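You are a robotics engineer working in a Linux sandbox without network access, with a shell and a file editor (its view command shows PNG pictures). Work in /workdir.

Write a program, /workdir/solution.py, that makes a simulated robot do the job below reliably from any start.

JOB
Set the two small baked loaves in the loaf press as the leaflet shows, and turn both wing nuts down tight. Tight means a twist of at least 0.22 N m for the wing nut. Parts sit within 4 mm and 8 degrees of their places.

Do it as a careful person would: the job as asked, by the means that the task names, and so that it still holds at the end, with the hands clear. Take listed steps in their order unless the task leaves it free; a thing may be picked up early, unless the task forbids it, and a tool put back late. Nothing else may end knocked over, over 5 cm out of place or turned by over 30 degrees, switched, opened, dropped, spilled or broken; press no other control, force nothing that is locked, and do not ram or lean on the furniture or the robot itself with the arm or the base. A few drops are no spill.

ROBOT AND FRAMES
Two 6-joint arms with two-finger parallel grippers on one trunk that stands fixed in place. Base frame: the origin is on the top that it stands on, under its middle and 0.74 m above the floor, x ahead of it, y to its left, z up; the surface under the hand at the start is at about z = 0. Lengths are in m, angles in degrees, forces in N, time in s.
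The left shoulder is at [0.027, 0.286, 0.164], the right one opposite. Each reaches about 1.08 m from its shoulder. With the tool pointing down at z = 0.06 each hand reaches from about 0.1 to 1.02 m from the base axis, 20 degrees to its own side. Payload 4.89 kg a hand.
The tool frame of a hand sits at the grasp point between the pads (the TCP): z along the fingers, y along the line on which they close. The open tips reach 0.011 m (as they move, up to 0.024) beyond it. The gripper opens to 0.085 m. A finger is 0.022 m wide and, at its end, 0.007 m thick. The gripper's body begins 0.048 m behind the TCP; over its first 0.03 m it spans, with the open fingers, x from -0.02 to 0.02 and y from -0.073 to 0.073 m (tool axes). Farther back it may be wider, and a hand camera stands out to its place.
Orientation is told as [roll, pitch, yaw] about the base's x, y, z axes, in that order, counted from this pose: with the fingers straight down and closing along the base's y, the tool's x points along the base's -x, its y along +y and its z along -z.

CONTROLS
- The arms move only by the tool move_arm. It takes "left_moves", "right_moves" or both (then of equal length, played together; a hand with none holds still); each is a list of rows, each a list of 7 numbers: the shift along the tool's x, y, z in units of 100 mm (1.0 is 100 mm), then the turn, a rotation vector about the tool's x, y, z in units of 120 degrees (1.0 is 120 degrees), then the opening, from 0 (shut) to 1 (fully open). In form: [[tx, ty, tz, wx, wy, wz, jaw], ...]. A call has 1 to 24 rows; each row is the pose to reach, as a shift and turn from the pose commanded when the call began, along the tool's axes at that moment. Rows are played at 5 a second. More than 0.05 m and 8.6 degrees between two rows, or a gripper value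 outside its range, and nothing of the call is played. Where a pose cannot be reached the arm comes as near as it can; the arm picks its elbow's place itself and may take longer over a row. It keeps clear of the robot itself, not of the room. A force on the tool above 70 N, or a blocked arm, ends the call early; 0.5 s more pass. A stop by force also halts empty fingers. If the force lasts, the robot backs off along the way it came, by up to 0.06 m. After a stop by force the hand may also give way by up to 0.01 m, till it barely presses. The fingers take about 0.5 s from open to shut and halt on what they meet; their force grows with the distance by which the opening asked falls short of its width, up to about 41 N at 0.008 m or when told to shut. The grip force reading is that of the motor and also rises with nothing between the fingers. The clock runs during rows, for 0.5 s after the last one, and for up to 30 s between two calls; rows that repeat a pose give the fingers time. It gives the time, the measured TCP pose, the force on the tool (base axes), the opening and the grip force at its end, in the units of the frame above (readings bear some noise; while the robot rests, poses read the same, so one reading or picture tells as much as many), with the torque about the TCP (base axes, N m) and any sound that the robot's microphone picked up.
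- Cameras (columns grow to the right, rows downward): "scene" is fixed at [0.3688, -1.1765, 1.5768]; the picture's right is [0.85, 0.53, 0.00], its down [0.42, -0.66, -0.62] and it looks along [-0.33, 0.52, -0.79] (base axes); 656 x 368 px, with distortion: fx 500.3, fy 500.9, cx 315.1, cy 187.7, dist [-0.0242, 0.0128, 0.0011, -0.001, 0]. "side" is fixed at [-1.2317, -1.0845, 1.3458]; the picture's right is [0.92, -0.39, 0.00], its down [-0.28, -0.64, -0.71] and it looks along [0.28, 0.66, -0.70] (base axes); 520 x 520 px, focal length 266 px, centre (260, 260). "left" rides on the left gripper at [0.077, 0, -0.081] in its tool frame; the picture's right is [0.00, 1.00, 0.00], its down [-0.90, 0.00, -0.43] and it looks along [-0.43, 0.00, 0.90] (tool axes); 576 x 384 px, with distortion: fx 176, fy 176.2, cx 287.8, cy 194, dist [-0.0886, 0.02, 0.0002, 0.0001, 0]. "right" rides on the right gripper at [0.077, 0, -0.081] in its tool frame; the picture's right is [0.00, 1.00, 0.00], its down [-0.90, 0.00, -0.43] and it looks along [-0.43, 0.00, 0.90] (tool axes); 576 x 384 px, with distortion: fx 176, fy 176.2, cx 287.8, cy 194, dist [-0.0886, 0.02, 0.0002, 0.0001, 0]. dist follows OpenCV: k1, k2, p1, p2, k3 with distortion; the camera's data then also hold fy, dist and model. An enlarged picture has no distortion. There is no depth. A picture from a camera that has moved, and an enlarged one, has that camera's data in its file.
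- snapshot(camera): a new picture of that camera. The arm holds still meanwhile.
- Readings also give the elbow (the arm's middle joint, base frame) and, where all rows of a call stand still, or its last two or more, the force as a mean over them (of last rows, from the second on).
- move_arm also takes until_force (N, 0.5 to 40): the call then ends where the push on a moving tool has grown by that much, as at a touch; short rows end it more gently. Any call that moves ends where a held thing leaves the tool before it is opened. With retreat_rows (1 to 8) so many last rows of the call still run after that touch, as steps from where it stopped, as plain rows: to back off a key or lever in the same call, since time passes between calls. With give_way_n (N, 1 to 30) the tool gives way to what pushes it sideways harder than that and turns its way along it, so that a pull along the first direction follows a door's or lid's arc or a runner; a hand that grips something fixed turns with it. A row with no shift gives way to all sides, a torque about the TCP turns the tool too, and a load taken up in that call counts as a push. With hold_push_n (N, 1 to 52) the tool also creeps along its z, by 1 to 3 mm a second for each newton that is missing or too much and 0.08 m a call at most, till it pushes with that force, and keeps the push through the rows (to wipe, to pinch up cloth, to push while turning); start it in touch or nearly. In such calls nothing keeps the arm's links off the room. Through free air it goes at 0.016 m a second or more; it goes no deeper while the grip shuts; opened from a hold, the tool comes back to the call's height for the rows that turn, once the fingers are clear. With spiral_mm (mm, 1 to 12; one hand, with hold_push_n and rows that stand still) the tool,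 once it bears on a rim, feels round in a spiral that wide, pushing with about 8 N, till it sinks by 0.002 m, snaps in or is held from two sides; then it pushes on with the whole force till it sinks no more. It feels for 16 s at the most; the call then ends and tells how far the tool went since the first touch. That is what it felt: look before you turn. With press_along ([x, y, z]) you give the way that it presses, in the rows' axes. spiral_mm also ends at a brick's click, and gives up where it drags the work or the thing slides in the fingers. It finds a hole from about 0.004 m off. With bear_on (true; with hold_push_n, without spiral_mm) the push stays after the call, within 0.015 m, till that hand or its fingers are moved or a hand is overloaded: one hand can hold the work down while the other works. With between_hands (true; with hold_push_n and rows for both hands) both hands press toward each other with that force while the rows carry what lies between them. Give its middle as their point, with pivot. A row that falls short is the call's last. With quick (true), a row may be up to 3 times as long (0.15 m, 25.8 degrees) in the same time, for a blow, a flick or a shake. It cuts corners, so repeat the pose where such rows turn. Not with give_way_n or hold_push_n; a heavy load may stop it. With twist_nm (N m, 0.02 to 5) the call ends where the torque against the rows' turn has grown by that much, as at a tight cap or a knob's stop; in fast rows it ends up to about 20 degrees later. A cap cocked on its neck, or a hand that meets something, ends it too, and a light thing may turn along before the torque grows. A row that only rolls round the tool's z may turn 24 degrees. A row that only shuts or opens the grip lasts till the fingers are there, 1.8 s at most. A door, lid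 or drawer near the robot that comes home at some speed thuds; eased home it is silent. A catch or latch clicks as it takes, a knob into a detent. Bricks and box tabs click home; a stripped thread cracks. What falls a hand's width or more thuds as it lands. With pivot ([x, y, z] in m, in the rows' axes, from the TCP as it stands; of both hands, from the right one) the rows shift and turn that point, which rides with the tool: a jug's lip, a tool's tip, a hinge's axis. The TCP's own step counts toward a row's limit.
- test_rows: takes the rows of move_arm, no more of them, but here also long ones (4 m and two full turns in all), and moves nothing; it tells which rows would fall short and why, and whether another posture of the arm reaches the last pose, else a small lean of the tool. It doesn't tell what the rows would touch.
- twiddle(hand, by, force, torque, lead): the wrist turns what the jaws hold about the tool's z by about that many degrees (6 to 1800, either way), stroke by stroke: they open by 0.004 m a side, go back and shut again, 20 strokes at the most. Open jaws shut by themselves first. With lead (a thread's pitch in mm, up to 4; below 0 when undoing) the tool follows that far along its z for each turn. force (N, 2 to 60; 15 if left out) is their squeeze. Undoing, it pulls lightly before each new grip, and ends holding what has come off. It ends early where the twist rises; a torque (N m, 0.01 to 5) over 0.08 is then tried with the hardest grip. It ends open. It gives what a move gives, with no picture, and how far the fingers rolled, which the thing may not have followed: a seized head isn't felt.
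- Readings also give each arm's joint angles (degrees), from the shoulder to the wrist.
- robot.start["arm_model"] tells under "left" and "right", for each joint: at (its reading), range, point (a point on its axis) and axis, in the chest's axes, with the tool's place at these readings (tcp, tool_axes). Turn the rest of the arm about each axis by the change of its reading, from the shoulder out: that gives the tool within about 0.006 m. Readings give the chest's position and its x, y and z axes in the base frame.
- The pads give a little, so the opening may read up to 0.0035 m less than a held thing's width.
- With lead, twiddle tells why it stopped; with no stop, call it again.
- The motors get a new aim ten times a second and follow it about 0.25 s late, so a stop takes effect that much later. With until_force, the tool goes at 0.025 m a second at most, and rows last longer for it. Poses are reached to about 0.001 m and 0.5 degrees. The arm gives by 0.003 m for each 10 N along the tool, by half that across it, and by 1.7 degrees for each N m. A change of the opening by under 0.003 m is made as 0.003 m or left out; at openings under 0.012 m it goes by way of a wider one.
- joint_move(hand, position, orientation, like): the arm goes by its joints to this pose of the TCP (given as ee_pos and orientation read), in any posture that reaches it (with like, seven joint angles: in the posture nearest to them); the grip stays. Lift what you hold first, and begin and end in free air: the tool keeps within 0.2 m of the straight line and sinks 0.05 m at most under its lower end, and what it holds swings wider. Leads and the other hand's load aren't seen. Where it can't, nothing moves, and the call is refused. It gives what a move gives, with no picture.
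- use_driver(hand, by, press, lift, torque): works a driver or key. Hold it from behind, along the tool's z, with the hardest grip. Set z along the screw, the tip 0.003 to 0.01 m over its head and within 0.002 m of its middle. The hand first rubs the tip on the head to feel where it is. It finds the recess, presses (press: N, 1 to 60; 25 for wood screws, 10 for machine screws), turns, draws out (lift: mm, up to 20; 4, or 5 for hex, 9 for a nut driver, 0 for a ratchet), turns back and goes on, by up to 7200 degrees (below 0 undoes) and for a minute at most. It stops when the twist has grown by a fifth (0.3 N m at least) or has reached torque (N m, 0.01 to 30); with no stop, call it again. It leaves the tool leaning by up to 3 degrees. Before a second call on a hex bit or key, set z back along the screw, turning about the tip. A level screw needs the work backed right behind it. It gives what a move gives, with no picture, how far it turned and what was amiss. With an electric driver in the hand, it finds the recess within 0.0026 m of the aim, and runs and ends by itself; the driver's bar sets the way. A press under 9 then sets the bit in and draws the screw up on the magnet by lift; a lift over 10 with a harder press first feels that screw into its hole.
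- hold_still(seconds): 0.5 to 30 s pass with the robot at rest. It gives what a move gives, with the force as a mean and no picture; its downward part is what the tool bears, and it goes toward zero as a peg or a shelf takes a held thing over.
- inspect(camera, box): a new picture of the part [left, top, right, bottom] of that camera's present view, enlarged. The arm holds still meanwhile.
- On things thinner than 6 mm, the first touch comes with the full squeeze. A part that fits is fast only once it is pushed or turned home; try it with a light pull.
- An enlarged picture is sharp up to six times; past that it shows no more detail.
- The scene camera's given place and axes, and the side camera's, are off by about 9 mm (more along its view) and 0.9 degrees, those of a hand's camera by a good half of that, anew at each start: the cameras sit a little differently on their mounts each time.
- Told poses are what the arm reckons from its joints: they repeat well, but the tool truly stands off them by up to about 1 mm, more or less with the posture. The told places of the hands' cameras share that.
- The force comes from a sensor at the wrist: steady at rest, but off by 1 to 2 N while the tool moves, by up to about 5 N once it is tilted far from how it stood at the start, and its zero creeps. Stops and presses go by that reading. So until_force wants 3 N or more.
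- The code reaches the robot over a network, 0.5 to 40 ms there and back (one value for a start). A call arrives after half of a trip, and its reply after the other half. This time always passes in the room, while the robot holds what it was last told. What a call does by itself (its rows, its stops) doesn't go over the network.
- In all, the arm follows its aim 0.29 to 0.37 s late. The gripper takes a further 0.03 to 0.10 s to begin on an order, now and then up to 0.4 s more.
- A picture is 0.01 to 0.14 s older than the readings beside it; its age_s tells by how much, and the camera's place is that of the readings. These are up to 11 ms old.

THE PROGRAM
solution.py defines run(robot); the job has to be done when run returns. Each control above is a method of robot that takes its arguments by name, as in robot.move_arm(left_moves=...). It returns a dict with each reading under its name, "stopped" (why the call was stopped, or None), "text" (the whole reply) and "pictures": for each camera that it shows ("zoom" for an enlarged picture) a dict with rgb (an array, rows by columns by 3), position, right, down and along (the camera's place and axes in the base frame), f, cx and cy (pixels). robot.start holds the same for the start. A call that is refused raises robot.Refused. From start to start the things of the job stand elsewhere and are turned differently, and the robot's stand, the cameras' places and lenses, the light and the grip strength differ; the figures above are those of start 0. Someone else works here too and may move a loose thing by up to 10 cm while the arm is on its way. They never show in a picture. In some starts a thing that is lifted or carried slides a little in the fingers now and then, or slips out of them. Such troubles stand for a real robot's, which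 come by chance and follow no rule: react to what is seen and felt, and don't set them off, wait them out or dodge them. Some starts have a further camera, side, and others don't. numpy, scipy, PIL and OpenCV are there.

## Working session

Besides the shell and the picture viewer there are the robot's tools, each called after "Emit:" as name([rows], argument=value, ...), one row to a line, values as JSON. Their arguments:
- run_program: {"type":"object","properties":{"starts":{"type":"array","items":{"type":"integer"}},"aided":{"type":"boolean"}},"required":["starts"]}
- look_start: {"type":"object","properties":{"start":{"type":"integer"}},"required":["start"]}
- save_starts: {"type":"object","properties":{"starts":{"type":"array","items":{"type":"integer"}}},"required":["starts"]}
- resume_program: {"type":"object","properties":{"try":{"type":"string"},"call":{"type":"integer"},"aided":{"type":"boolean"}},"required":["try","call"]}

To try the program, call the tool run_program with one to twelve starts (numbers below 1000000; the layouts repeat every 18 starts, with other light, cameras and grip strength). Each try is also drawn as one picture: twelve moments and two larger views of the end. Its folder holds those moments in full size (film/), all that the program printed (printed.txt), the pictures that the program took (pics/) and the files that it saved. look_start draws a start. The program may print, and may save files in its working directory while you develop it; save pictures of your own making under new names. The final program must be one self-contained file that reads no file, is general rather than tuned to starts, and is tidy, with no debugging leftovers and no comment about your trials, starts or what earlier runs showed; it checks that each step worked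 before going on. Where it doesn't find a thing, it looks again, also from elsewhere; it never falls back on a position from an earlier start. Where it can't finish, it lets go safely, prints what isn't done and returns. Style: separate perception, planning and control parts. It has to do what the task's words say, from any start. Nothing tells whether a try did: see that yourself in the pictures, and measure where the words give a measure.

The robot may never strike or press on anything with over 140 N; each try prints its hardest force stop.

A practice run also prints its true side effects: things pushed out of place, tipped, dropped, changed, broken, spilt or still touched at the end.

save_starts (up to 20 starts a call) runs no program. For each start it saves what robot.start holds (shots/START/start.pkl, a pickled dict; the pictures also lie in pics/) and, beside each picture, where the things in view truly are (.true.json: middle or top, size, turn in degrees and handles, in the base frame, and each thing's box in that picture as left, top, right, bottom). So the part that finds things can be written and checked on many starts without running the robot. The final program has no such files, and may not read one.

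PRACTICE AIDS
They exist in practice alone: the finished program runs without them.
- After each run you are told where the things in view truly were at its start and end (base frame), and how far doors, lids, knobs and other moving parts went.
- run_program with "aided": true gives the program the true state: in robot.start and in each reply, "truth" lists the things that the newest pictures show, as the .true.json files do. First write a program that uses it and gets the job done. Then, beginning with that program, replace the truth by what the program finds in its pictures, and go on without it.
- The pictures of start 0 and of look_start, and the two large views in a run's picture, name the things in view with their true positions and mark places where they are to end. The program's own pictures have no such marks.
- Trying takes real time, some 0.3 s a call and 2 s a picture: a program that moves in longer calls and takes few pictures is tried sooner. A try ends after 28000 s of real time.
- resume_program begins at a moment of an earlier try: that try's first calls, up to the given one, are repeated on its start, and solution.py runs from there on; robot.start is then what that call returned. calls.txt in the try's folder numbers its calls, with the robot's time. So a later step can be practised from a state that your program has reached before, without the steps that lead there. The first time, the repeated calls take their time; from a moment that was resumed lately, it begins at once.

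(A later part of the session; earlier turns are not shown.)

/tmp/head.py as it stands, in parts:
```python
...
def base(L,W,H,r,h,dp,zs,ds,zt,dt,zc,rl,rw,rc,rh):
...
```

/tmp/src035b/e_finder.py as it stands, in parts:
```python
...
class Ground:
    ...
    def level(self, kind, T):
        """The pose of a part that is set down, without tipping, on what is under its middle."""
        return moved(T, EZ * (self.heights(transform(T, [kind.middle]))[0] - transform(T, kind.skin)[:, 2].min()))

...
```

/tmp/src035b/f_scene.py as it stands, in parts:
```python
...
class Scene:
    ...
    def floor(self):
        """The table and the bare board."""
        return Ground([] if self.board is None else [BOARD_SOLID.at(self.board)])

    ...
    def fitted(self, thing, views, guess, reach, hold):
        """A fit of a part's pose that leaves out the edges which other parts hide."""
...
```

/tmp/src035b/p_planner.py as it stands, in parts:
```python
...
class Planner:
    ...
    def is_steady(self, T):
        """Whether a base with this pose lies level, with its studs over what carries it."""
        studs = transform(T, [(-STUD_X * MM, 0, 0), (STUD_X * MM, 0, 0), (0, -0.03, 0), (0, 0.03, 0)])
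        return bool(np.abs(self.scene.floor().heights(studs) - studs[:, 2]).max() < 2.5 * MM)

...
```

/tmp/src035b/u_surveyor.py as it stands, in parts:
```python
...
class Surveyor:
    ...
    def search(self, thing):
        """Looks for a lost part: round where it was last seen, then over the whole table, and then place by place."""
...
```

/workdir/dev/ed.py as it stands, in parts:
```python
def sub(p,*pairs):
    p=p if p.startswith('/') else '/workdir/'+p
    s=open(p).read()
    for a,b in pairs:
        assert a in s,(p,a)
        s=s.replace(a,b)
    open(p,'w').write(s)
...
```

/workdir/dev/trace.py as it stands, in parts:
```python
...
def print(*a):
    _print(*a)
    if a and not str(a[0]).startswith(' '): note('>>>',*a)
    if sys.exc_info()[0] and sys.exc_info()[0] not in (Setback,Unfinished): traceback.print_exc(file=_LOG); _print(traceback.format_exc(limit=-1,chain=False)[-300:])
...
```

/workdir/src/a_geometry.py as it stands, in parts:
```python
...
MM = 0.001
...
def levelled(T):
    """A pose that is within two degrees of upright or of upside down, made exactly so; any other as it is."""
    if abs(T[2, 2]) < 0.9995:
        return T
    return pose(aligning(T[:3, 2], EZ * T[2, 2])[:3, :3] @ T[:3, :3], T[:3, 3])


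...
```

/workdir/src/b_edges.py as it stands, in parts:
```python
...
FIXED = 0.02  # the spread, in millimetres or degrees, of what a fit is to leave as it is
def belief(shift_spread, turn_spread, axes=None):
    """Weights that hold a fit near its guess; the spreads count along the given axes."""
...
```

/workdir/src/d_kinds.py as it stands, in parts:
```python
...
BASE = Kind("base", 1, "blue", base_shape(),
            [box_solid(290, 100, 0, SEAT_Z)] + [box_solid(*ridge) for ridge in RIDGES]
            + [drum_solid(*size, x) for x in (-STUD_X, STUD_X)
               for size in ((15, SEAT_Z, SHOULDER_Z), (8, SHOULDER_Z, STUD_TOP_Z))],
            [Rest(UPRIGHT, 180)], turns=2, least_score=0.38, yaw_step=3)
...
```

```bash
cd /workdir && diff /tmp/src035b/v_handler.py src/v_handler.py; cat > /tmp/mb.py <<'E'
import sys,re,numpy as np
rows=[]
for d in sys.argv[1:]:
    kind=None; held=False; last=None; k=0; hd=None
    for l in open(d+'/notes.txt'):
        m=re.search(r'PICK (base|mould|loaf|plate|spacer|bar|washer|wing nut)',l)
        if m: kind=None if 'STAGE' in l else m.group(1); held=False; first=True
        if 'held gap' in l: held=True
        m=re.search(r'fit (measure_base|measure_host) base (\S+) seen(\S+).*err\[([^\]]*)\]',l)
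        if m: last=[float(m.group(2)),float(m.group(3))]+[float(x) for x in m.group(4).split()]
        m=re.search(r'fit _measure_hold mould (\S+) seen(\S+).*err\[([^\]]*)\]',l)
        if m: hd=[float(x) for x in m.group(3).split()]
        if kind=='mould' and held and ' feel ' in l and first:
            first=False; z=float(re.search(r'left \[([^\]]*)\]',l).group(1).split()[2]); rows.append(last+hd+[z]); print(d[5:],np.array(rows[-1]), 'rel',np.round(np.array(last[2:])-hd,1))
rows=np.array(rows); print(rows.mean(0).round(2),rows.std(0).round(2))
E
python3 /tmp/mb.py runs/03[45]_* | cut -c1-150; python3 /tmp/mb.py runs/036_* | cut -c1-150
```

```text
20c20,22
<     HOST_SPREADS = {BASE.name: (0.6, 0.15, 0.1), MOULD.name: (1.2, 0.15, 0.5), PLATE.name: (0.7, 0.7, 0.5)}
---
>     HOST_SPREADS = {BASE.name: (0.6, FIXED, 0.1), MOULD.name: (1.2, 0.15, 0.5), PLATE.name: (0.7, 0.7, 0.5)}
>     # Where a part that has slid in the fingers is looked for, in millimetres along the tool's x and z.
>     SLIDES = ((0, 0), (0, 5), (0, 10), (5, 2), (-5, 2))
35c37
<         fit = self.scene.fitted(thing, [view], thing.pose, 4 * MM, hold)
---
>         fit = self.scene.fitted(thing, [view], levelled(thing.pose), 4 * MM, hold)
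118c120
<         """Corrects the held part's pose in the hand, also if it has slid. Tells whether it is seen there."""
---
>         """Corrects the held part's pose in the hand, also if it has slid or swung. Tells whether it is seen there."""
121,124c123,129
<         firm = belief([1.5 * MM, 0.4 * MM, 0.5 * MM], [1.5, 2, 1.5], tool)
<         fit = self.scene.fitted(thing, [view], guess, 2.5 * MM, firm)
<         loose = belief([5 * MM, 0.4 * MM, 5 * MM], [2, 8, 2], tool)
<         for x, z in ((0, 0), (0, 5), (0, 10), (5, 2), (-5, 2)):
---
>         ahead = unit(np.cross(tool[:3, 1], EZ))
>         axes = pose(np.c_[ahead, tool[:3, 1], np.cross(ahead, tool[:3, 1])])
>         play = FIXED if thing.kind in (BASE, BAR, MOULD) else 1.5  # the pads keep a part with flat sides square
>         steady, swung = (FIXED, 0.1, play), (play, 8, play)
>         fit = self.scene.fitted(thing, [view], guess, 2.5 * MM, belief([1.5 * MM, 0.4 * MM, 0.5 * MM], steady, axes))
>         for turns, (x, z) in itertools.product((steady, swung), self.SLIDES):
>             loose = belief([5 * MM, 0.4 * MM, 5 * MM], turns, axes)
136,137c141,143
<         hold = belief([1.5 * MM, 1.5 * MM, 0.15 * MM], [0.1, 0.1, 0.5])
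<         fit = self.scene.fitted(base, [view], base.pose, 3 * MM, hold)
---
>         guess = self.scene.floor().level(BASE, levelled(base.pose)) if self.planner.is_steady(base.pose) else base.pose
>         hold = belief([1.5 * MM, 1.5 * MM, FIXED * MM], [FIXED, FIXED, 0.5])
>         fit = self.scene.fitted(base, [view], guess, 3 * MM, hold)
146c152
<         hold = belief([aside * MM, aside * MM, up * MM], [0.1, 0.1, yaw])
---
>         hold = belief([aside * MM, aside * MM, up * MM], [FIXED, FIXED, yaw])
220c226
<             if seat.host is None or height() < 2 * MM:
---
>             if seat.host is None or height() < min(seat.entry / 2, 3.5 * MM):
232c238,239
<         fit = self.scene.fitted(thing, [view], seated, 3 * MM, belief([1.2 * MM, 1.2 * MM, 0.4 * MM], [0.7, 0.7, 3]))
---
>         hold = belief([1.2 * MM, 1.2 * MM, 0.4 * MM], [FIXED, FIXED, 3])
>         fit = self.scene.fitted(thing, [view], seated, 3 * MM, hold)
034_start138 [ 0.85  0.32 -0.3  -0.8   0.5  -0.8  -0.2   0.3   6.1 ] rel [ 0.5 -0.6  0.2]
034_start138 [ 0.7   0.17 -0.5  -0.7   0.7  -0.8  -0.1  -0.2   6.3 ] rel [ 0.3 -0.6  0.9]
034_start139 [ 0.74  0.33 -0.6  -0.5   0.7  -0.6  -0.1   0.4   6.  ] rel [ 0.  -0.4  0.3]
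034_start139 [ 0.7   0.09 -0.6  -1.3   0.8  -0.9  -0.3  -1.3   1.7 ] rel [ 0.3 -1.   2.1]
034_start140 [ 0.8   0.28 -0.5  -0.5   1.3  -0.7   0.8   0.5   5.9 ] rel [ 0.2 -1.3  0.8]
034_start140 [ 0.79  0.09 -0.1   2.    1.1  -1.1   0.1   0.8   6.5 ] rel [1.  1.9 0.3]
034_start141 [ 0.79  0.26 -1.6  -0.6   0.7  -0.8  -0.1   0.2   5.3 ] rel [-0.8 -0.5  0.5]
034_start141 [ 0.8   0.08 -1.2   2.    0.7  -2.   -0.8   0.3   2.1 ] rel [0.8 2.8 0.4]
034_start143 [ 0.76  0.31 -1.1  -1.1   0.6  -1.1   0.7   0.1   6.4 ] rel [ 0.  -1.8  0.5]
034_start143 [ 0.75  0.08 -0.6   0.9   0.5  -1.4  -0.6  -1.    1.9 ] rel [0.8 1.5 1.5]
034_start144 [ 0.81  0.31 -1.   -0.6   1.1  -0.4  -0.5  -0.2   1.1 ] rel [-0.6 -0.1  1.3]
034_start144 [ 0.75  0.12 -0.4  -0.7   1.1  -1.2   0.2  -0.4   1.6 ] rel [ 0.8 -0.9  1.5]
034_start145 [ 0.75  0.31 -0.5  -1.    0.8  -1.1   1.2   0.1   6.5 ] rel [ 0.6 -2.2  0.7]
034_start145 [ 0.72  0.08 -0.6  -0.4   0.8  -1.2   1.1   0.6   7.  ] rel [ 0.6 -1.5  0.2]
034_start146 [ 0.82  0.31 -0.3   0.    1.   -0.4   1.   -0.1   6.7 ] rel [ 0.1 -1.   1.1]
034_start146 [ 0.79  0.08 -0.3   4.1   0.9   0.    0.5  -0.5   0.9 ] rel [-0.3  3.6  1.4]
034_start147 [ 0.84  0.32  0.1  -1.    0.7  -0.3   0.8   0.1   6.  ] rel [ 0.4 -1.8  0.6]
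034_start147 [ 0.68  0.12  0.1   1.6   0.7  -0.1   0.5   0.4   6.5 ] rel [0.2 1.1 0.3]
034_start148 [ 0.72  0.34 -0.1  -0.6   1.    0.5   0.9   0.4   6.3 ] rel [-0.6 -1.5  0.6]
034_start148 [ 0.86  0.07 -0.2  -1.2   0.9   0.    0.6   0.5   6.4 ] rel [-0.2 -1.8  0.4]
034_start149 [ 0.79  0.28 -0.7   0.2   1.1   0.2  -0.2  -0.9   1.6 ] rel [-0.9  0.4  2. ]
034_start149 [ 0.78  0.07 -0.5   2.7   1.1   0.2  -0.2  -0.3   1.2 ] rel [-0.7  2.9  1.4]
035_start142 [ 0.78  0.33 -0.3   0.4   1.1  -0.6   0.2   2.1   6.3 ] rel [ 0.3  0.2 -1. ]
035_start142 [ 0.79  0.33 -0.9  -0.2   1.2  -0.7   0.2   0.4   1.7 ] rel [-0.2 -0.4  0.8]
035_start142 [ 0.76  0.08 -0.4   0.1   1.2  -0.3   0.3   1.    6.7 ] rel [-0.1 -0.2  0.2]
035_start142 [0.69 0.33 0.4  0.5  1.2  1.7  1.4  0.   5.2 ] rel [-1.3 -0.9  1.2]
035_start150 [ 0.75  0.3  -0.8  -1.    0.9  -0.5  -1.   -0.6   0.8 ] rel [-0.3  0.   1.5]
035_start150 [ 0.82  0.08 -1.1   0.    0.8  -1.1  -1.5  -1.5   1.3 ] rel [0.  1.5 2.3]
035_start151 [0.77 0.34 0.1  0.5  1.   0.3  1.   0.1  1.1 ] rel [-0.2 -0.5  0.9]
035_start151 [ 0.7   0.08 -0.2  -0.1   0.9  -0.2   0.7  -0.3   1.1 ] rel [ 0.  -0.8  1.2]
035_start152 [ 0.76  0.35 -0.4  -0.    1.1  -0.7   0.6   0.3   6.4 ] rel [ 0.3 -0.6  0.8]
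035_start152 [ 0.69  0.09 -0.4  -0.4   1.1  -0.7   0.5   0.1   6.3 ] rel [ 0.3 -0.9  1. ]
035_start153 [ 0.8   0.29 -0.6  -0.5   0.5  -0.4  -0.2  -1.1   1.  ] rel [-0.2 -0.3  1.6]
035_start153 [ 0.7   0.09 -0.3  -0.6   0.4  -0.7  -0.7  -1.2   5.9 ] rel [0.4 0.1 1.6]
035_start154 [ 0.77  0.29  0.3  -0.4   1.3   0.6  -0.5  -0.5   5.4 ] rel [-0.3  0.1  1.8]
035_start154 [ 0.73  0.1   0.2  -0.    1.1   0.2  -0.8  -0.8   5.3 ] rel [0.  0.8 1.9]
035_start155 [ 0.76  0.32 -0.7  -0.6   0.6  -1.   -0.8  -1.2   0.8 ] rel [0.3 0.2 1.8]
035_start155 [ 0.58  0.15 -0.5   2.6   0.6  -0.5  -0.4  -1.1   1.5 ] rel [0.  3.  1.7]
035_start156 [ 0.84  0.29  0.5  -0.9   1.2   0.6  -0.4  -0.7   0.8 ] rel [-0.1 -0.5  1.9]
035_start156 [ 0.8   0.14  0.7  -0.6   1.2   0.7  -0.7  -0.8   1.2 ] rel [0.  0.1 2. ]
035_start157 [ 0.88  0.32  0.1  -0.4   1.8   0.5   0.2   0.2   0.8 ] rel [-0.4 -0.6  1.6]
035_start157 [ 0.79  0.09 -0.1   1.8   1.9  -0.    0.2  -0.    1.4 ] rel [-0.1  1.6  1.9]
035_start158 [ 0.75  0.32 -0.9   0.    1.2  -0.8   0.8   1.2   6.5 ] rel [-0.1 -0.8  0. ]
035_start158 [ 0.68  0.09 -1.    0.    1.1  -1.   -0.6  -0.3   5.6 ] rel [0.  0.6 1.4]
035_start159 [ 0.79  0.3  -0.4  -0.2   1.2  -0.4  -1.   -0.8   0.7 ] rel [0.  0.8 2. ]
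035_start159 [ 0.74  0.08 -0.4  -0.    1.   -0.9  -0.2  -0.8   1.7 ] rel [0.5 0.2 1.8]
035_start161 [ 0.77  0.28 -0.7  -1.1   0.7  -0.4  -0.1  -0.3   1.2 ] rel [-0.3 -1.   1. ]
035_start161 [ 0.77  0.09 -0.6  -0.7   0.6   0.1  -0.2  -0.4   1.7 ] rel [-0.7 -0.5  1. ]
[ 0.76  0.21 -0.41  0.01  0.95 -0.42  0.05 -0.15  3.72] [0.05 0.11 0.45 1.13 0.31 0.66 0.66 0.71 2.47]
036_start126 [ 0.74  0.32 -0.1   0.1  -0.    0.1  -0.1  -0.9   4.3 ] rel [-0.2  0.2  0.9]
036_start126 [ 0.74  0.32  0.2   0.1  -0.    0.4   0.1  -1.    1.2 ] rel [-0.2  0.   1. ]
036_start126 [ 0.63  0.09 -0.2  -0.2  -0.   -0.1   0.1  -0.5   5.2 ] rel [-0.1 -0.3  0.5]
036_start126 [ 0.64  0.09 -0.3   0.1  -0.    0.4  -0.7  -0.4   1.6 ] rel [-0.7  0.8  0.4]
036_start141 [ 0.73  0.26 -0.8  -0.5  -0.   -1.2  -0.3   0.    0.6 ] rel [ 0.4 -0.2 -0. ]
036_start141 [ 0.74  0.26 -0.7  -0.7  -0.   -1.2  -0.5   0.4   2.7 ] rel [ 0.5 -0.2 -0.4]
036_start141 [ 0.59  0.11 -0.7  -0.6  -0.   -1.9  -0.4  -0.2   5.  ] rel [ 1.2 -0.2  0.2]
036_start141 [ 0.66  0.11 -0.7   2.9  -0.   -2.2   0.1   0.1   7.8 ] rel [ 1.5  2.8 -0.1]
036_start142 [ 0.78  0.33 -0.2  -0.5  -0.   -0.5   0.7  -0.3   5.7 ] rel [ 0.3 -1.2  0.3]
036_start142 [ 0.57  0.09 -0.3  -1.8  -0.   -0.5   0.6   1.    7.8 ] rel [ 0.2 -2.4 -1. ]
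036_start142 [ 0.75  0.3  -0.1  -0.4  -0.   -0.4  -0.6   0.5   1.9 ] rel [ 0.3  0.2 -0.5]
036_start142 [ 0.8   0.32 -0.2  -0.4  -0.   -0.4   0.3   0.8   2.7 ] rel [ 0.2 -0.7 -0.8]
036_start157 [ 0.72  0.32 -0.5  -0.8  -0.    0.1   0.4   1.1   6.2 ] rel [-0.6 -1.2 -1.1]
036_start157 [ 0.73  0.32 -0.5  -0.6  -0.    0.5  -0.2   0.6   8.4 ] rel [-1.  -0.4 -0.6]
036_start157 [ 0.53  0.11 -0.4  -1.2  -0.   -0.4  -0.5   0.7   5.8 ] rel [ 0.  -0.7 -0.7]
036_start157 [ 0.56  0.14 -0.8   2.5  -0.   -0.2   0.2   1.2   7.9 ] rel [-0.6  2.3 -1.2]
036_start157 [ 0.7   0.32  0.8  -0.6  -0.    1.1   1.2   1.1   8.  ] rel [-0.3 -1.8 -1.1]
036_start158 [ 0.7   0.32 -0.8  -0.3  -0.   -1.2   0.3   0.7   6.  ] rel [ 0.4 -0.6 -0.7]
036_start158 [ 0.58  0.08 -0.9  -0.7  -0.   -1.2   0.2   0.6   7.1 ] rel [ 0.3 -0.9 -0.6]
036_start158 [ 0.84  0.07 -0.9   0.7  -0.   -1.   -0.6  -0.1   5.5 ] rel [0.1 1.3 0.1]
036_start158 [ 0.82  0.07 -0.6   0.8  -0.   -0.8   0.1  -0.2   2.8 ] rel [0.2 0.7 0.2]
036_start159 [ 0.78  0.3   0.2   0.   -0.   -0.3  -0.2  -0.9   5.1 ] rel [0.5 0.2 0.9]
036_start159 [ 0.77  0.3   0.2   0.   -0.   -0.3  -0.9  -0.8   2.3 ] rel [0.5 0.9 0.8]
036_start159 [ 0.71  0.09  0.2   2.7  -0.   -0.9  -0.8  -1.    4.6 ] rel [1.1 3.5 1. ]
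036_start159 [ 0.63  0.12  0.4   3.8  -0.   -0.4   1.   -0.5   2.1 ] rel [0.8 2.8 0.5]
[ 0.7   0.21 -0.31  0.18  0.   -0.5  -0.02  0.08  4.73] [0.08 0.11 0.44 1.34 0.   0.74 0.54 0.71 2.35]
```

```bash
cd /workdir && sed -i 's/fit (measure_base|measure_host) base/fit (measure_host) base/' /tmp/mb.py && python3 /tmp/mb.py runs/03[345]_* | cut -c1-150 | tail -52; python3 /tmp/mb.py runs/036_* | cut -c1-150; grep -n -A8 "def levelled" src/a_geometry.py
```

```text
033_start136 [ 0.63  0.33 -0.6  -0.9   0.9  -0.6   0.2   0.2   6.9 ] rel [ 0.  -1.1  0.7]
033_start137 [ 0.6   0.61  0.2  -0.2   0.9   0.4   0.7  -0.4   6.3 ] rel [-0.2 -0.9  1.3]
033_start137 [ 0.57  0.31 -0.1   0.1   0.7  -0.2  -0.1  -0.8   1.2 ] rel [0.1 0.2 1.5]
034_start138 [ 0.67  0.62 -0.5  -0.8   0.7  -0.8  -0.2   0.3   6.1 ] rel [ 0.3 -0.6  0.4]
034_start138 [ 0.66  0.33 -0.4  -1.2   0.7  -0.8  -0.1  -0.2   6.3 ] rel [ 0.4 -1.1  0.9]
034_start139 [ 0.67  0.61 -0.7  -0.7   0.8  -0.6  -0.1   0.4   6.  ] rel [-0.1 -0.6  0.4]
034_start139 [ 0.65  0.3  -0.6  -1.1   0.8  -0.9  -0.3  -1.3   1.7 ] rel [ 0.3 -0.8  2.1]
034_start140 [ 0.69  0.57 -0.4  -0.8   1.3  -0.7   0.8   0.5   5.9 ] rel [ 0.3 -1.6  0.8]
034_start140 [ 0.68  0.33 -0.7  -0.9   1.1  -1.1   0.1   0.8   6.5 ] rel [ 0.4 -1.   0.3]
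034_start141 [ 0.7   0.53 -1.7  -0.7   0.8  -0.8  -0.1   0.2   5.3 ] rel [-0.9 -0.6  0.6]
034_start141 [ 0.7   0.33 -1.3  -1.    0.7  -2.   -0.8   0.3   2.1 ] rel [ 0.7 -0.2  0.4]
034_start143 [ 0.65  0.57 -1.3  -1.6   0.6  -1.1   0.7   0.1   6.4 ] rel [-0.2 -2.3  0.5]
034_start143 [ 0.65  0.33 -1.1  -2.    0.5  -1.4  -0.6  -1.    1.9 ] rel [ 0.3 -1.4  1.5]
034_start144 [ 0.68  0.53 -0.8  -0.8   1.2  -0.4  -0.5  -0.2   1.1 ] rel [-0.4 -0.3  1.4]
034_start144 [ 0.7   0.33 -0.6  -1.    1.2  -1.2   0.2  -0.4   1.6 ] rel [ 0.6 -1.2  1.6]
034_start145 [ 0.64  0.59 -0.3  -1.1   0.9  -1.1   1.2   0.1   6.5 ] rel [ 0.8 -2.3  0.8]
034_start145 [ 0.65  0.3  -0.8  -1.2   0.8  -1.2   1.1   0.6   7.  ] rel [ 0.4 -2.3  0.2]
034_start146 [ 0.69  0.59 -0.3  -0.2   1.   -0.4   1.   -0.1   6.7 ] rel [ 0.1 -1.2  1.1]
034_start146 [ 0.65  0.33 -0.    0.    0.9   0.    0.5  -0.5   0.9 ] rel [-0.  -0.5  1.4]
034_start147 [ 0.64  0.6   0.1  -1.3   0.7  -0.3   0.8   0.1   6.  ] rel [ 0.4 -2.1  0.6]
034_start147 [ 0.64  0.3   0.1  -1.5   0.7  -0.1   0.5   0.4   6.5 ] rel [ 0.2 -2.   0.3]
034_start148 [ 0.69  0.62 -0.2  -0.8   1.    0.5   0.9   0.4   6.3 ] rel [-0.7 -1.7  0.6]
034_start148 [ 0.65  0.3  -0.1  -1.2   0.9   0.    0.6   0.5   6.4 ] rel [-0.1 -1.8  0.4]
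034_start149 [ 0.69  0.57 -0.5  -0.1   1.2   0.2  -0.2  -0.9   1.6 ] rel [-0.7  0.1  2.1]
034_start149 [ 0.7   0.33 -0.6   0.    1.1   0.2  -0.2  -0.3   1.2 ] rel [-0.8  0.2  1.4]
035_start142 [ 0.66  0.52 -0.5   0.2   1.2  -0.6   0.2   2.1   6.3 ] rel [ 0.1  0.  -0.9]
035_start142 [ 0.68  0.52 -0.7  -0.1   1.2  -0.7   0.2   0.4   1.7 ] rel [ 0.  -0.3  0.8]
035_start142 [ 0.66  0.29 -0.6  -0.3   1.2  -0.3   0.3   1.    6.7 ] rel [-0.3 -0.6  0.2]
035_start142 [0.64 0.33 0.5  0.5  1.2  1.7  1.4  0.   5.2 ] rel [-1.2 -0.9  1.2]
035_start150 [ 0.69  0.61 -0.9  -1.3   1.   -0.5  -1.   -0.6   0.8 ] rel [-0.4 -0.3  1.6]
035_start150 [ 0.65  0.3  -1.   -1.4   0.8  -1.1  -1.5  -1.5   1.3 ] rel [0.1 0.1 2.3]
035_start151 [ 0.64  0.63  0.1  -0.2   1.2   0.3   1.    0.1   1.1 ] rel [-0.2 -1.2  1.1]
035_start151 [ 0.64  0.3   0.1  -0.5   1.   -0.2   0.7  -0.3   1.1 ] rel [ 0.3 -1.2  1.3]
035_start152 [ 0.6   0.64 -0.6  -0.2   1.1  -0.7   0.6   0.3   6.4 ] rel [ 0.1 -0.8  0.8]
035_start152 [ 0.58  0.3  -0.5  -0.6   1.1  -0.7   0.5   0.1   6.3 ] rel [ 0.2 -1.1  1. ]
035_start153 [ 0.66  0.58 -0.7  -0.5   0.5  -0.4  -0.2  -1.1   1.  ] rel [-0.3 -0.3  1.6]
035_start153 [ 0.62  0.3  -0.3  -0.6   0.4  -0.7  -0.7  -1.2   5.9 ] rel [0.4 0.1 1.6]
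035_start154 [ 0.59  0.6   0.4  -0.8   1.2   0.6  -0.5  -0.5   5.4 ] rel [-0.2 -0.3  1.7]
035_start154 [ 0.57  0.32  0.6  -0.9   1.1   0.2  -0.8  -0.8   5.3 ] rel [ 0.4 -0.1  1.9]
035_start155 [ 0.6   0.62 -0.7  -0.8   0.8  -1.   -0.8  -1.2   0.8 ] rel [0.3 0.  2. ]
035_start155 [ 0.54  0.33 -0.9  -0.6   0.7  -0.5  -0.4  -1.1   1.5 ] rel [-0.4 -0.2  1.8]
035_start156 [ 0.66  0.63  0.6  -1.1   1.3   0.6  -0.4  -0.7   0.8 ] rel [ 0.  -0.7  2. ]
035_start156 [ 0.68  0.32  0.7  -1.1   1.2   0.7  -0.7  -0.8   1.2 ] rel [ 0.  -0.4  2. ]
035_start157 [ 0.69  0.56 -0.1  -0.7   1.9   0.5   0.2   0.2   0.8 ] rel [-0.6 -0.9  1.7]
035_start157 [ 0.7   0.33 -0.1  -1.    1.9  -0.    0.2  -0.    1.4 ] rel [-0.1 -1.2  1.9]
035_start158 [ 0.62  0.61 -1.1  -0.4   1.2  -0.8   0.8   1.2   6.5 ] rel [-0.3 -1.2  0. ]
035_start158 [ 0.56  0.3  -1.3  -0.3   1.1  -1.   -0.6  -0.3   5.6 ] rel [-0.3  0.3  1.4]
035_start159 [ 0.63  0.59 -0.5  -0.3   1.2  -0.4  -1.   -0.8   0.7 ] rel [-0.1  0.7  2. ]
035_start159 [ 0.59  0.31 -0.4  -0.8   1.   -0.9  -0.2  -0.8   1.7 ] rel [ 0.5 -0.6  1.8]
035_start161 [ 0.66  0.61 -0.8  -1.3   0.8  -0.4  -0.1  -0.3   1.2 ] rel [-0.4 -1.2  1.1]
035_start161 [ 0.66  0.33 -0.8  -1.8   0.6   0.1  -0.2  -0.4   1.7 ] rel [-0.9 -1.6  1. ]
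[ 0.65  0.45 -0.39 -0.63  1.04 -0.35  0.23 -0.08  3.81] [0.04 0.14 0.53 0.53 0.3  0.61 0.75 0.7  2.5 ]
036_start126 [ 0.56  0.54  0.2  -0.7  -0.    0.1  -0.1  -0.9   4.3 ] rel [ 0.1 -0.6  0.9]
036_start126 [ 0.65  0.26  0.1  -0.2  -0.    0.4   0.1  -1.    1.2 ] rel [-0.3 -0.3  1. ]
036_start126 [ 0.55  0.3  -0.1  -0.7  -0.   -0.1   0.1  -0.5   5.2 ] rel [ 0.  -0.8  0.5]
036_start126 [ 0.74  0.1   0.1  -0.1  -0.    0.4  -0.7  -0.4   1.6 ] rel [-0.3  0.6  0.4]
036_start141 [ 0.63  0.54 -1.   -1.6  -0.   -1.2  -0.3   0.    0.6 ] rel [ 0.2 -1.3 -0. ]
036_start141 [ 0.7   0.26 -0.7  -1.1  -0.   -1.2  -0.5   0.4   2.7 ] rel [ 0.5 -0.6 -0.4]
036_start141 [ 0.66  0.33 -0.6  -1.3  -0.   -1.9  -0.4  -0.2   5.  ] rel [ 1.3 -0.9  0.2]
036_start141 [ 0.82  0.13 -0.8   1.9  -0.   -2.2   0.1   0.1   7.8 ] rel [ 1.4  1.8 -0.1]
036_start142 [ 0.6   0.52 -0.3  -1.3   0.   -0.5   0.7  -0.3   5.7 ] rel [ 0.2 -2.   0.3]
036_start142 [ 0.6   0.29 -0.2  -1.7  -0.   -0.5   0.6   1.    7.8 ] rel [ 0.3 -2.3 -1. ]
036_start142 [ 0.76  0.23 -0.2  -0.9  -0.   -0.4  -0.6   0.5   1.9 ] rel [ 0.2 -0.3 -0.5]
036_start142 [ 0.74  0.12  0.1  -0.2  -0.   -0.4   0.3   0.8   2.7 ] rel [ 0.5 -0.5 -0.8]
036_start157 [ 0.47  0.58 -0.2  -2.6   0.    0.1   0.4   1.1   6.2 ] rel [-0.3 -3.  -1.1]
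036_start157 [ 0.43  0.3  -0.2  -2.5   0.    0.5  -0.2   0.6   8.4 ] rel [-0.7 -2.3 -0.6]
036_start157 [ 0.53  0.33 -0.4  -2.5  -0.   -0.4  -0.5   0.7   5.8 ] rel [ 0.  -2.  -0.7]
036_start157 [ 0.65  0.14 -0.2   0.3  -0.   -0.2   0.2   1.2   7.9 ] rel [ 0.   0.1 -1.2]
036_start157 [ 0.49  0.37  0.9  -0.9  -0.    1.1   1.2   1.1   8.  ] rel [-0.2 -2.1 -1.1]
036_start158 [ 0.53  0.61 -0.8  -1.7   0.   -1.2   0.3   0.7   6.  ] rel [ 0.4 -2.  -0.7]
036_start158 [ 0.53  0.3  -0.8  -1.2  -0.   -1.2   0.2   0.6   7.1 ] rel [ 0.4 -1.4 -0.6]
036_start158 [ 0.85  0.06 -0.7   0.5  -0.   -1.   -0.6  -0.1   5.5 ] rel [0.3 1.1 0.1]
036_start158 [ 0.8   0.06 -0.8   0.9  -0.   -0.8   0.1  -0.2   2.8 ] rel [0.  0.8 0.2]
036_start159 [ 0.58  0.59  0.2  -0.9   0.   -0.3  -0.2  -0.9   5.1 ] rel [ 0.5 -0.7  0.9]
036_start159 [ 0.62  0.3   0.1  -0.4  -0.   -0.3  -0.9  -0.8   2.3 ] rel [0.4 0.5 0.8]
036_start159 [ 0.6   0.33  0.2  -0.5  -0.   -0.9  -0.8  -1.    4.6 ] rel [1.1 0.3 1. ]
036_start159 [ 0.75  0.12  0.    2.3  -0.   -0.4   1.   -0.5   2.1 ] rel [0.4 1.3 0.5]
[ 0.63  0.31 -0.24 -0.68  0.   -0.5  -0.02  0.08  4.73] [0.11 0.17 0.44 1.2  0.   0.74 0.54 0.71 2.35]
109:def levelled(T):
110-    """A pose that is within two degrees of upright or of upside down, made exactly so; any other as it is."""
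111-    if abs(T[2, 2]) < 0.9995:
112-        return T
113-    return pose(aligning(T[:3, 2], EZ * T[2, 2])[:3, :3] @ T[:3, :3], T[:3, 3])
114-
115-
116-def heading(direction):
117-    return np.degrees(np.arctan2(direction[1], direction[0]))
```

```bash
cd /workdir && python3 - <<'E'
exec(open('dev/ed.py').read())
sub('src/v_handler.py',
 ("BASE.name: (0.6, FIXED, 0.1)","BASE.name: (0.6, 0.15, 0.1)"),
 ("""        guess = self.scene.floor().level(BASE, levelled(base.pose)) if self.planner.is_steady(base.pose) else base.pose
        hold = belief([1.5 * MM, 1.5 * MM, FIXED * MM], [FIXED, FIXED, 0.5])
        fit = self.scene.fitted(base, [view], guess, 3 * MM, hold)
""","""        hold = belief([1.5 * MM, 1.5 * MM, 0.15 * MM], [FIXED, FIXED, 0.5])
        fit = self.scene.fitted(base, [view], levelled(base.pose), 3 * MM, hold)
"""))
E
cat src/f_scene.py; grep -n "def level" -A14 src/e_finder.py; python3 dev/build.py dev/trace.py dev/dumpfind.py; python3 -c "import solution"; rm -f notes.txt fits.pkl finds.pkl
```

```text
# ======================================================================================
# Perception: the record of the work place
# ======================================================================================

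class Scene:
    """What is known of the work place: the robot's stand, the wall, the board, the leaflet and the parts."""
    REGION = (0.05, 0.64, -0.5, 0.54)
    SURROUNDINGS = [drum_solid(100, 0, 1200),              # the robot's mast
                    box_solid(2000, 800, 0, 200, y=1050)]  # the counter to the left, with its things
    LOOSE_HEIGHT, PRESS_HEIGHT, LEAFLET_HEIGHT = 0.075, 0.17, 0.28

    def __init__(self, feet, hands):
        self.fixtures = self.SURROUNDINGS + [drum_solid(165, 0, 55).at(shift(*foot[:2])) for foot in feet]
        # Until the board has been seen, the wall may stand right behind the hands.
        self.wall = shift(x=max(0.63, *(place[0] + 0.08 for place in hands))) @ turn(EZ, -90)
        self.board = self.leaflet = None
        self.pegs = []  # those of the board, on which the washers lie
        self.things = [Thing(kind, lost=True) for kind in KINDS for _ in range(kind.count)]
        self.base = self.of_kind(BASE)[0]

    def of_kind(self, kind):
        return [thing for thing in self.things if thing.kind is kind]

    def known(self, without=()):
        return [thing for thing in self.things if not thing.lost and thing not in without]

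    def unknown_height(self):
        """The height under which things may stand that are not where they are thought to be."""
        if self.leaflet is None:
            return self.LEAFLET_HEIGHT
        return self.PRESS_HEIGHT if self.base.lost else self.LOOSE_HEIGHT

    def furniture(self):
        """The solids that have nothing to do with the job."""
        leaflets = [] if self.leaflet is None else [LEAFLET_SOLID.at(self.leaflet)]
        return self.fixtures + [WALL_SOLID.at(self.wall)] + leaflets

    def bodies(self, without=()):
        """The solids of the parts and of the pegs."""
        return self.pegs + [solid for thing in self.known(without) for solid in thing.solids()]

    def floor(self):
        """The table and the bare board."""
        return Ground([] if self.board is None else [BOARD_SOLID.at(self.board)])

    def heap(self, without=()):
        """The table with the board and all that lies on them."""
        return Ground(self.floor().solids + self.bodies(without))

    def solids(self, without=()):
        return self.furniture() + self.heap(without).solids

    def fitted(self, thing, views, guess, reach, hold):
        """A fit of a part's pose that leaves out the edges which other parts hide."""
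        for view in views:
            view.blockers = [(near.kind.walls or near.kind.shape, near.pose) for near in self.known([thing])
                             if distance(near.pose, guess) < near.kind.radius + thing.kind.radius + 0.1]
        fit = fit_shape(thing.kind.shape, guess, views, reach, hold)
        if thing.kind.is_round:
            fit.pose = unspun(fit.pose, guess)
        return fit

    def move_board(self, T):
        self.pegs, self.board = [peg.at(T @ inverse(self.board)) for peg in self.pegs], T

    def refute(self, thing):
        """Notes that a close look has not shown a part in the pose on record."""
        thing.refuted += (thing.pose,)
        self.lose(thing)

    def lose(self, thing):
        """Marks a part as one to be searched for. What has been placed on the base is lost along with it."""
        for other_thing in self.things:
            other_thing.lost |= other_thing is thing or (thing is self.base and other_thing.placed)

    def record(self, thing, T):
        """Notes where a part has been found. What has been placed on the base has moved along with it."""
        if thing is self.base and thing.pose is not None:
            T = min(T @ BASE.symmetries, key=lambda variant: turn_between(variant, thing.pose))
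            for rider in self.things:
                if rider.placed and rider is not thing:
                    rider.pose, rider.lost = T @ inverse(thing.pose) @ rider.pose, False
        thing.pose, thing.lost = T, False
120:    def level(self, kind, T):
121-        """The pose of a part that is set down, without tipping, on what is under its middle."""
122-        return moved(T, EZ * (self.heights(transform(T, [kind.middle]))[0] - transform(T, kind.skin)[:, 2].min()))
123-
124-    def resting(self, kind, T):
125-        """The poses in which a part may come to rest at a place: level, and tipped over whatever is uneven there."""
126-        poses, centre = [self.level(kind, T)], transform(T, kind.centre)
127-        plan = Plan(square(centre, 1.5 * kind.radius + 0.02), max(1.5 * MM, kind.radius / 60))
128-        relief, points = ndimage.maximum_filter(self.heights(plan.points(0)), 2), transform(T, kind.surface)
129-        if np.ptp(relief[plan.cells(points + 5 * MM * unit(points - centre))]) < MM:
130-            return poses
131-        for pivot in centre + np.vstack([0 * EZ, ring(min(kind.radius / 3 / MM, 16), 0, sides=6)]):
132-            R = np.eye(3)
133-            for tippings in self.TIPPINGS:
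134-                tipped = pivot * [1, 1, 0] + (points - pivot) @ (tippings @ R).swapaxes(1, 2)
3005 lines
```

```bash
cd /workdir && cat src/u_surveyor.py src/w_screwing.py
```

```text
# ======================================================================================
# Control: looking round
# ======================================================================================

def vantage(camera, point, yaw, lean, length):
    """The tool pose that sets a hand's camera at a distance from a point."""
    axes = turn(EZ, yaw) @ turn(EY, lean) @ DOWN
    return moved(axes, point - transform(axes, camera.mount[:3, 3] + length * EZ))


class Surveyor:
    """Moves the hand cameras about to calibrate them and to find things."""
    OVERLOOKS = {"left": ((0.46, 0.23), (0.26, 0.29)), "right": ((0.46, -0.18), (0.26, -0.25))}
    HALVES = {"left": (-0.04, 0.54), "right": (-0.5, 0.1)}
    SIDES = {"left": 1, "right": -1}
    CALIBRATION_SIGHTS = ((90, 10), (20, 30), (-20, -25), (-90, 25))  # yaw and lean
    SEARCH_SIGHTS, CLOSE_SIGHTS = ((-90, 10), (0, -12)), ((90, 24), (0, -26), (-90, 24))
    SWEEP = [np.array([x, y, 0.02]) for x in (0.18, 0.39, 0.6) for y in (-0.48, -0.24, 0.0, 0.24, 0.48)]
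    GOOD_CALIBRATION = 0.5
    HEIGHTS = (0.4, 0.36, 0.43)

    def __init__(self, mover, cameras, scene):
        self.mover, self.cameras, self.scene = mover, cameras, scene
        self.heights = itertools.cycle(self.HEIGHTS)
        self.calibrated = False
        self.missed = set()  # the parts that have been searched for everywhere in vain

    def look(self, hand, points, tiles=1):
        view = self.cameras[hand].look_at(points, tiles)
        if self.scene.leaflet is not None:
            view.add_screen(LEAFLET_SHAPE, self.scene.leaflet)
        return view

    def _look_past_load(self, hand, points):
        view, load = self.look(hand, points, tiles=2), self.mover.load
        if load and load.hand == hand:
            view.add_screen(load.thing.kind.shape, view.tool @ load.in_hand)
        return view

    def overlook(self):
        """For each hand, views of its half of the table, from another height than the last time."""
        views, height = {}, next(self.heights)
        for hand, spots in self.OVERLOOKS.items():
            corners = np.array([(x, y, 0.02) for x in Scene.REGION[:2] for y in self.HALVES[hand]])
            views[hand] = []
            for x, y in spots:
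                self.mover.travel(hand, shift(x, y, height) @ turn(EZ, -90 * self.SIDES[hand]) @ DOWN)
                views[hand].append(self._look_past_load(hand, corners))
            self.mover.park(hand)
        return views

    def survey(self):
        """Finds the board, calibrates both cameras on the bar, and then finds all the parts."""
        self.scene.leaflet = None
        by_hand = self.overlook()
        views = by_hand["left"] + by_hand["right"]
        for hand in HANDS:
            self.cameras[hand].green = board_hue(by_hand[hand])
            for view in by_hand[hand]:
                view.green = self.cameras[hand].green
        self._find_furniture(views)
        bar = find_bar(views, self.scene.board, Scene.REGION)
        if bar is None:
            raise Setback("the bar is not in sight")
        for hand in HANDS:
            self._calibrate(hand, bar, by_hand[hand])
        self._find_furniture(views)
        for view in views:
            view.add_screen(LEAFLET_SHAPE, self.scene.leaflet)
        self._find_lost(self.scene.things, views, Scene.REGION)
        washers = [washer for washer in self.scene.of_kind(WASHER) if not washer.lost]
        self.scene.pegs = [PEG_SOLID.at(shift(*washer.middle[:2])) for washer in washers]
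        self.calibrated = True

    def _find_furniture(self, views):
        board = find_board(views, Scene.REGION)
        if board is None:
            raise Setback("the board is not in sight")
        self.scene.board, self.scene.wall = board, board @ WALL_BEHIND_BOARD
        self.scene.leaflet = find_leaflet(views, board)

    def _find_lost(self, things, views, region):
        """Finds the given lost parts in the views, and also the loose ones that have gone from their places."""
        scene, held = self.scene, self.mover.load and self.mover.load.thing
        loose = [thing for thing in scene.things if thing is not held and (thing is scene.base or not thing.placed)]
        gone = [thing for thing in loose if not thing.lost and Finder(thing.kind, views, region, scene).misses(thing)]
        for thing in gone:
            scene.lose(thing)
        for kind in KINDS:
            wanted = [thing for thing in loose if thing.kind is kind and thing.lost and thing in [*things, *gone]]
            for T in Finder(kind, views, region, scene).find(len(wanted)):
                nearest = min((thing for thing in wanted if thing.lost),
                              key=lambda thing: thing.pose is not None and distance(thing.pose, T))
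                scene.record(nearest, T)

    def _calibrate(self, hand, bar, overlooks):
        camera, middle = self.cameras[hand], transform(bar, BAR.middle)
        around = transform(bar, block(310, 90, 0, 14))
        views = [self.look(hand, around) for _ in self._stations(hand, middle, self.CALIBRATION_SIGHTS, 0.26)]
        if len(views) < 3:
            raise Setback("there is no room to look at the bar")
        hold, best = belief([0.01, 0.01, 0.1 * MM], [0.05, 0.05, 3]), (None, 0.0)
        for offset in [0 * EX] + [7 * MM * sign * axis for axis in (EX, EY, EZ) for sign in (-1, 1)]:
            guess = moved(camera.told_mount, offset)
            found = calibrated_mount(camera.told_mount, guess, views + overlooks, BAR.shape, bar, hold)
            best = max(best, found, key=lambda entry: entry[1])
        if best[1] < self.GOOD_CALIBRATION:
            raise Setback(f"the {hand} camera's views do not agree")
        camera.mount = best[0]
        for view in overlooks:
            view.remount(camera.mount)

    def stand_over(self, hand, point, yaw, lean, length):
        """Brings a camera as near to a wanted vantage as the room allows. Tells whether there is room at all."""
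        self.mover.park(other(hand))
        reach = self.mover.router.reach(hand, floor=self.scene.unknown_height())
        inward = unit(np.array([0.36, 0.15 * self.SIDES[hand], point[2]]) - point)
        yieldings = itertools.product((0, 0.06, 0.12, 0.2), (0, 30, -30, 180), (1, 0.6, 0), (0, 0.02, 0.04, 0.07))
        for pull, swerve, share, extra in yieldings:
            T = vantage(self.cameras[hand], point + pull * inward, yaw + swerve, share * lean, length + extra)
            if reach.check(T[None], self.mover.arms.opening[hand])[1][0] > 8 * MM and self.mover.way(hand, T):
                self.mover.travel(hand, T)
                return True
        return False

    def _stations(self, hand, point, sights, length):
        """Takes a camera to each of the sights of a point for which there is room."""
        return (yaw for yaw, lean in sights if self.stand_over(hand, point, self.SIDES[hand] * yaw, lean, length))

    def _look_round(self, place, reach, sights, length):
        """Views of the region round a place, and that region."""
        hand, region = HANDS[bool(place[1] < self.scene.board[1, 3])], square(place, reach)
        corners = np.array([(x, y, z) for x in region[:2] for y in region[2:] for z in (0, place[2] + 0.02)])
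        return [self._look_past_load(hand, corners) for _ in self._stations(hand, place, sights, length)], region

    def _search_round(self, thing, place):
        place, reach = place * [1, 1, 0] + 0.02 * EZ, 0.12 + thing.kind.radius
        views, region = self._look_round(place, reach, self.SEARCH_SIGHTS, 0.33)
        if views:
            self._find_lost([thing], views, region)

    def _examine(self, thing):
        """Finds a part anew in close views from all round it, which show better how it lies."""
        radius = thing.kind.radius
        views, region = self._look_round(thing.middle, radius + 0.03, self.CLOSE_SIGHTS, 0.17 + 0.6 * radius)
        if len(views) > 1:
            self.scene.lose(thing)
            self._find_lost([thing], views, region)
            if thing.lost:
                self.scene.refute(thing)

    def search(self, thing):
        """Looks for a lost part: round where it was last seen, then over the whole table, and then place by place."""
        last = transform(self.scene.board, 0 * EZ) if thing.pose is None else thing.middle
        places = sorted(self.SWEEP, key=lambda place: np.linalg.norm(place - last))
        for place in [last] * (thing.pose is not None) + [None] + places:
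            if place is None:
                self.refresh()
            else:
                self._search_round(thing, place)
            if not thing.lost:
                self._examine(thing)
            if not thing.lost:
                return
        failure = Unfinished if thing in self.missed else Setback
        self.missed.add(thing)
        raise failure(f"a {thing.kind.name} is not to be found")

    def refresh(self):
        """Looks over the whole table for the board and all the loose parts."""
        for hand in HANDS:
            self.mover.park(hand)
        views = sum(self.overlook().values(), [])
        board = find_board(views, Scene.REGION)
        known = self.scene.board
        if board is not None and (distance(board, known) > 5 * MM or turn_between(board, known) > 1.5):
            self.scene.move_board(board)
        self._find_lost(self.scene.things, views, Scene.REGION)


# ======================================================================================
# Control: turning the wing nuts
# ======================================================================================

class Screwing:
    """Turns a wing nut down its stud in half turns, and then tight."""
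    PITCH = 1.25 * MM
    DROP = 7 * MM                 # from the first thread down to the washer
    OPENING = 54 * MM
    SEATED, TIGHT = 0.12, 0.5    # N m; the second is well over what the job asks, and does not yet drag the base
    MOST_STROKES, FORK_SWEEP = 16, 87

    def __init__(self, handler, seat):
        self.handler, self.mover, self.arms = handler, handler.mover, handler.arms
        self.seat = seat
        self.seated = self.tight = False

    @property
    def nut(self):
        return self.seat.thing

    @property
    def axis(self):
        """The frame of the nut when it is down."""
        return self.seat.pose @ shift(z=-self.DROP)

    @property
    def height(self):
        return (inverse(self.axis) @ self.nut.pose)[2, 3]

    @property
    def yaw(self):
        return heading((inverse(self.axis) @ self.nut.pose)[:3, 0])

    def _tool(self, grip, yaw):
        return self.axis @ shift(z=max(self.height, 0.0)) @ turn(EZ, yaw) @ grip.tool

    def _wings_near(self, yaw):
        return yaw + (self.yaw - yaw + 90) % 180 - 90

    def _look(self):
        """Corrects the places of the base and of the nut on its stud."""
        view = self.handler.surveyor.look(self.handler.hand, around(NUT, self.nut.pose, 25 * MM))
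        self.handler.measure_host(self.seat, view)
        hold = belief([0.7 * MM, 0.7 * MM, 2 * MM], [1, 1, 15])
        guesses = [self.axis @ shift(z=self.height + rise) @ turn(EZ, self.yaw + yaw)
                   for rise in (0, 3 * MM) for yaw in range(0, 180, 20)]
        fits = [self.handler.scene.fitted(self.nut, [view], guess, 3 * MM, hold) for guess in guesses]
        fit = max(fits, key=lambda fit: fit.score)
        if fit.score < NUT.least_score:
            if self.height > self.DROP - 2 * MM:  # not yet on the thread, it may have come off
                self.nut.lost, self.nut.placed, self.seat.thing = True, False, None
            raise Setback("a wing nut is not seen on its stud")
        self.nut.pose = fit.pose

    def _stand_at_wings(self, grip, opening, yaws, sweep):
        """Brings open fingers down round the nut. Returns the yaws of the tool and of the end of its free turn."""
        frame = self.axis @ shift(z=max(self.height, 0.0))
        for hand, first in self.handler.planner.turnings(frame, grip, opening, yaws, sweep)[:12]:
            self.mover.park(other(hand))
            self.handler.hand, self.arms.opening[hand] = hand, opening
            yaw = self._wings_near(first - 89)
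            above = moved(self._tool(grip, yaw), 0.035 * EZ)
            if self.mover.way(hand, above, [self._tool(grip, a) for a in [yaw, *np.linspace(first, first - sweep, 4)]]):
                break
        else:
            raise Setback("no hand has room to turn a wing nut")
        self.mover.travel(hand, above)
        self.handler.measure_base()
        self._look()
        if abs(self._wings_near(yaw) - yaw) > 15:
            raise Setback("a wing nut stands otherwise than was planned for")
        yaw = self._wings_near(yaw)
        self.arms.go(hand, moved(self._tool(grip, yaw), 0.025 * EZ))
        if self.mover.feel(hand, self._tool(grip, yaw), 6, 5 * MM):
            raise Setback("the fingers met something on the way to a wing nut")
        return yaw, first - sweep

    def _turn(self, grip, first, last, step, **options):
        yaws = np.linspace(first, last, int(np.ceil(abs(last - first) / step)) + 2)[1:]
        return self.arms.play(self.handler.hand, [self._tool(grip, yaw) for yaw in yaws], **options)

    def _leave(self):
        self.mover.slide(self.handler.hand, 0.035 * EZ)
        self.arms.settle(self.handler.hand)
        self._look()

    def run_down(self):
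        """Turns the nut by its wing tips until it meets the washer. The first strokes press it onto the thread."""
        yaw, last = self._stand_at_wings(SCREWING_GRIP, self.OPENING, range(0, 360, 15), 180)
        hand, pressed = self.handler.hand, 2 * (self.height > self.DROP - 2.5 * MM)
        for stroke in range(self.MOST_STROKES):
            self.arms.set_jaws(hand, 0.0)
            if abs(self.arms.gap(hand) - SCREWING_GRIP.width) > 4 * MM:
                raise Setback("a wing nut is not between the fingers")
            options = {"hold_push_n": 5} if stroke < pressed else {"twist_nm": self.SEATED}
            stopped = self._turn(SCREWING_GRIP, yaw, last, 8, **options)
            lower = max(self.height - self.PITCH * (yaw - last) / 360, 0.0)
            wings = heading((inverse(self.axis) @ self.arms.pose(hand) @ inverse(SCREWING_GRIP.tool))[:3, 0])
            self.nut.pose = self.axis @ shift(z=lower) @ turn(EZ, wings)
            self.arms.set_jaws(hand, self.OPENING)
            if stopped:
                break
            yaw = last + 180
            self._turn(SCREWING_GRIP, wings, yaw, 8)
        self._leave()
        self.seated = bool(stopped) and self.height < 2 * MM
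        if not self.seated:
            raise Setback("a wing nut does not come down on its washer")

    def tighten(self):
        """Turns the nut on in small steps, with its wings between the fingers as in a fork, until it is tight."""
        yaw, last = self._stand_at_wings(FORK_GRIP, FORK_GRIP.width, (self.yaw, self.yaw + 180), self.FORK_SWEEP)
        hand = self.handler.hand
        self.arms.rest()
        zero, twist = self.arms.torque(hand)[2], 0.0
        for step in itertools.chain([24], itertools.repeat(2)):
            if twist >= self.TIGHT or yaw - step < last or self._turn(FORK_GRIP, yaw, yaw - step, 6):
                break
            yaw, twist = yaw - step, self.arms.torque(hand)[2] - zero
        self._turn(FORK_GRIP, yaw, yaw + 18, 6)
        self._leave()
        self.tight = twist >= self.TIGHT and self.height < 2 * MM
        if not self.tight:
            self.seated = twist > self.SEATED
            raise Setback("a wing nut is not yet tight")
```

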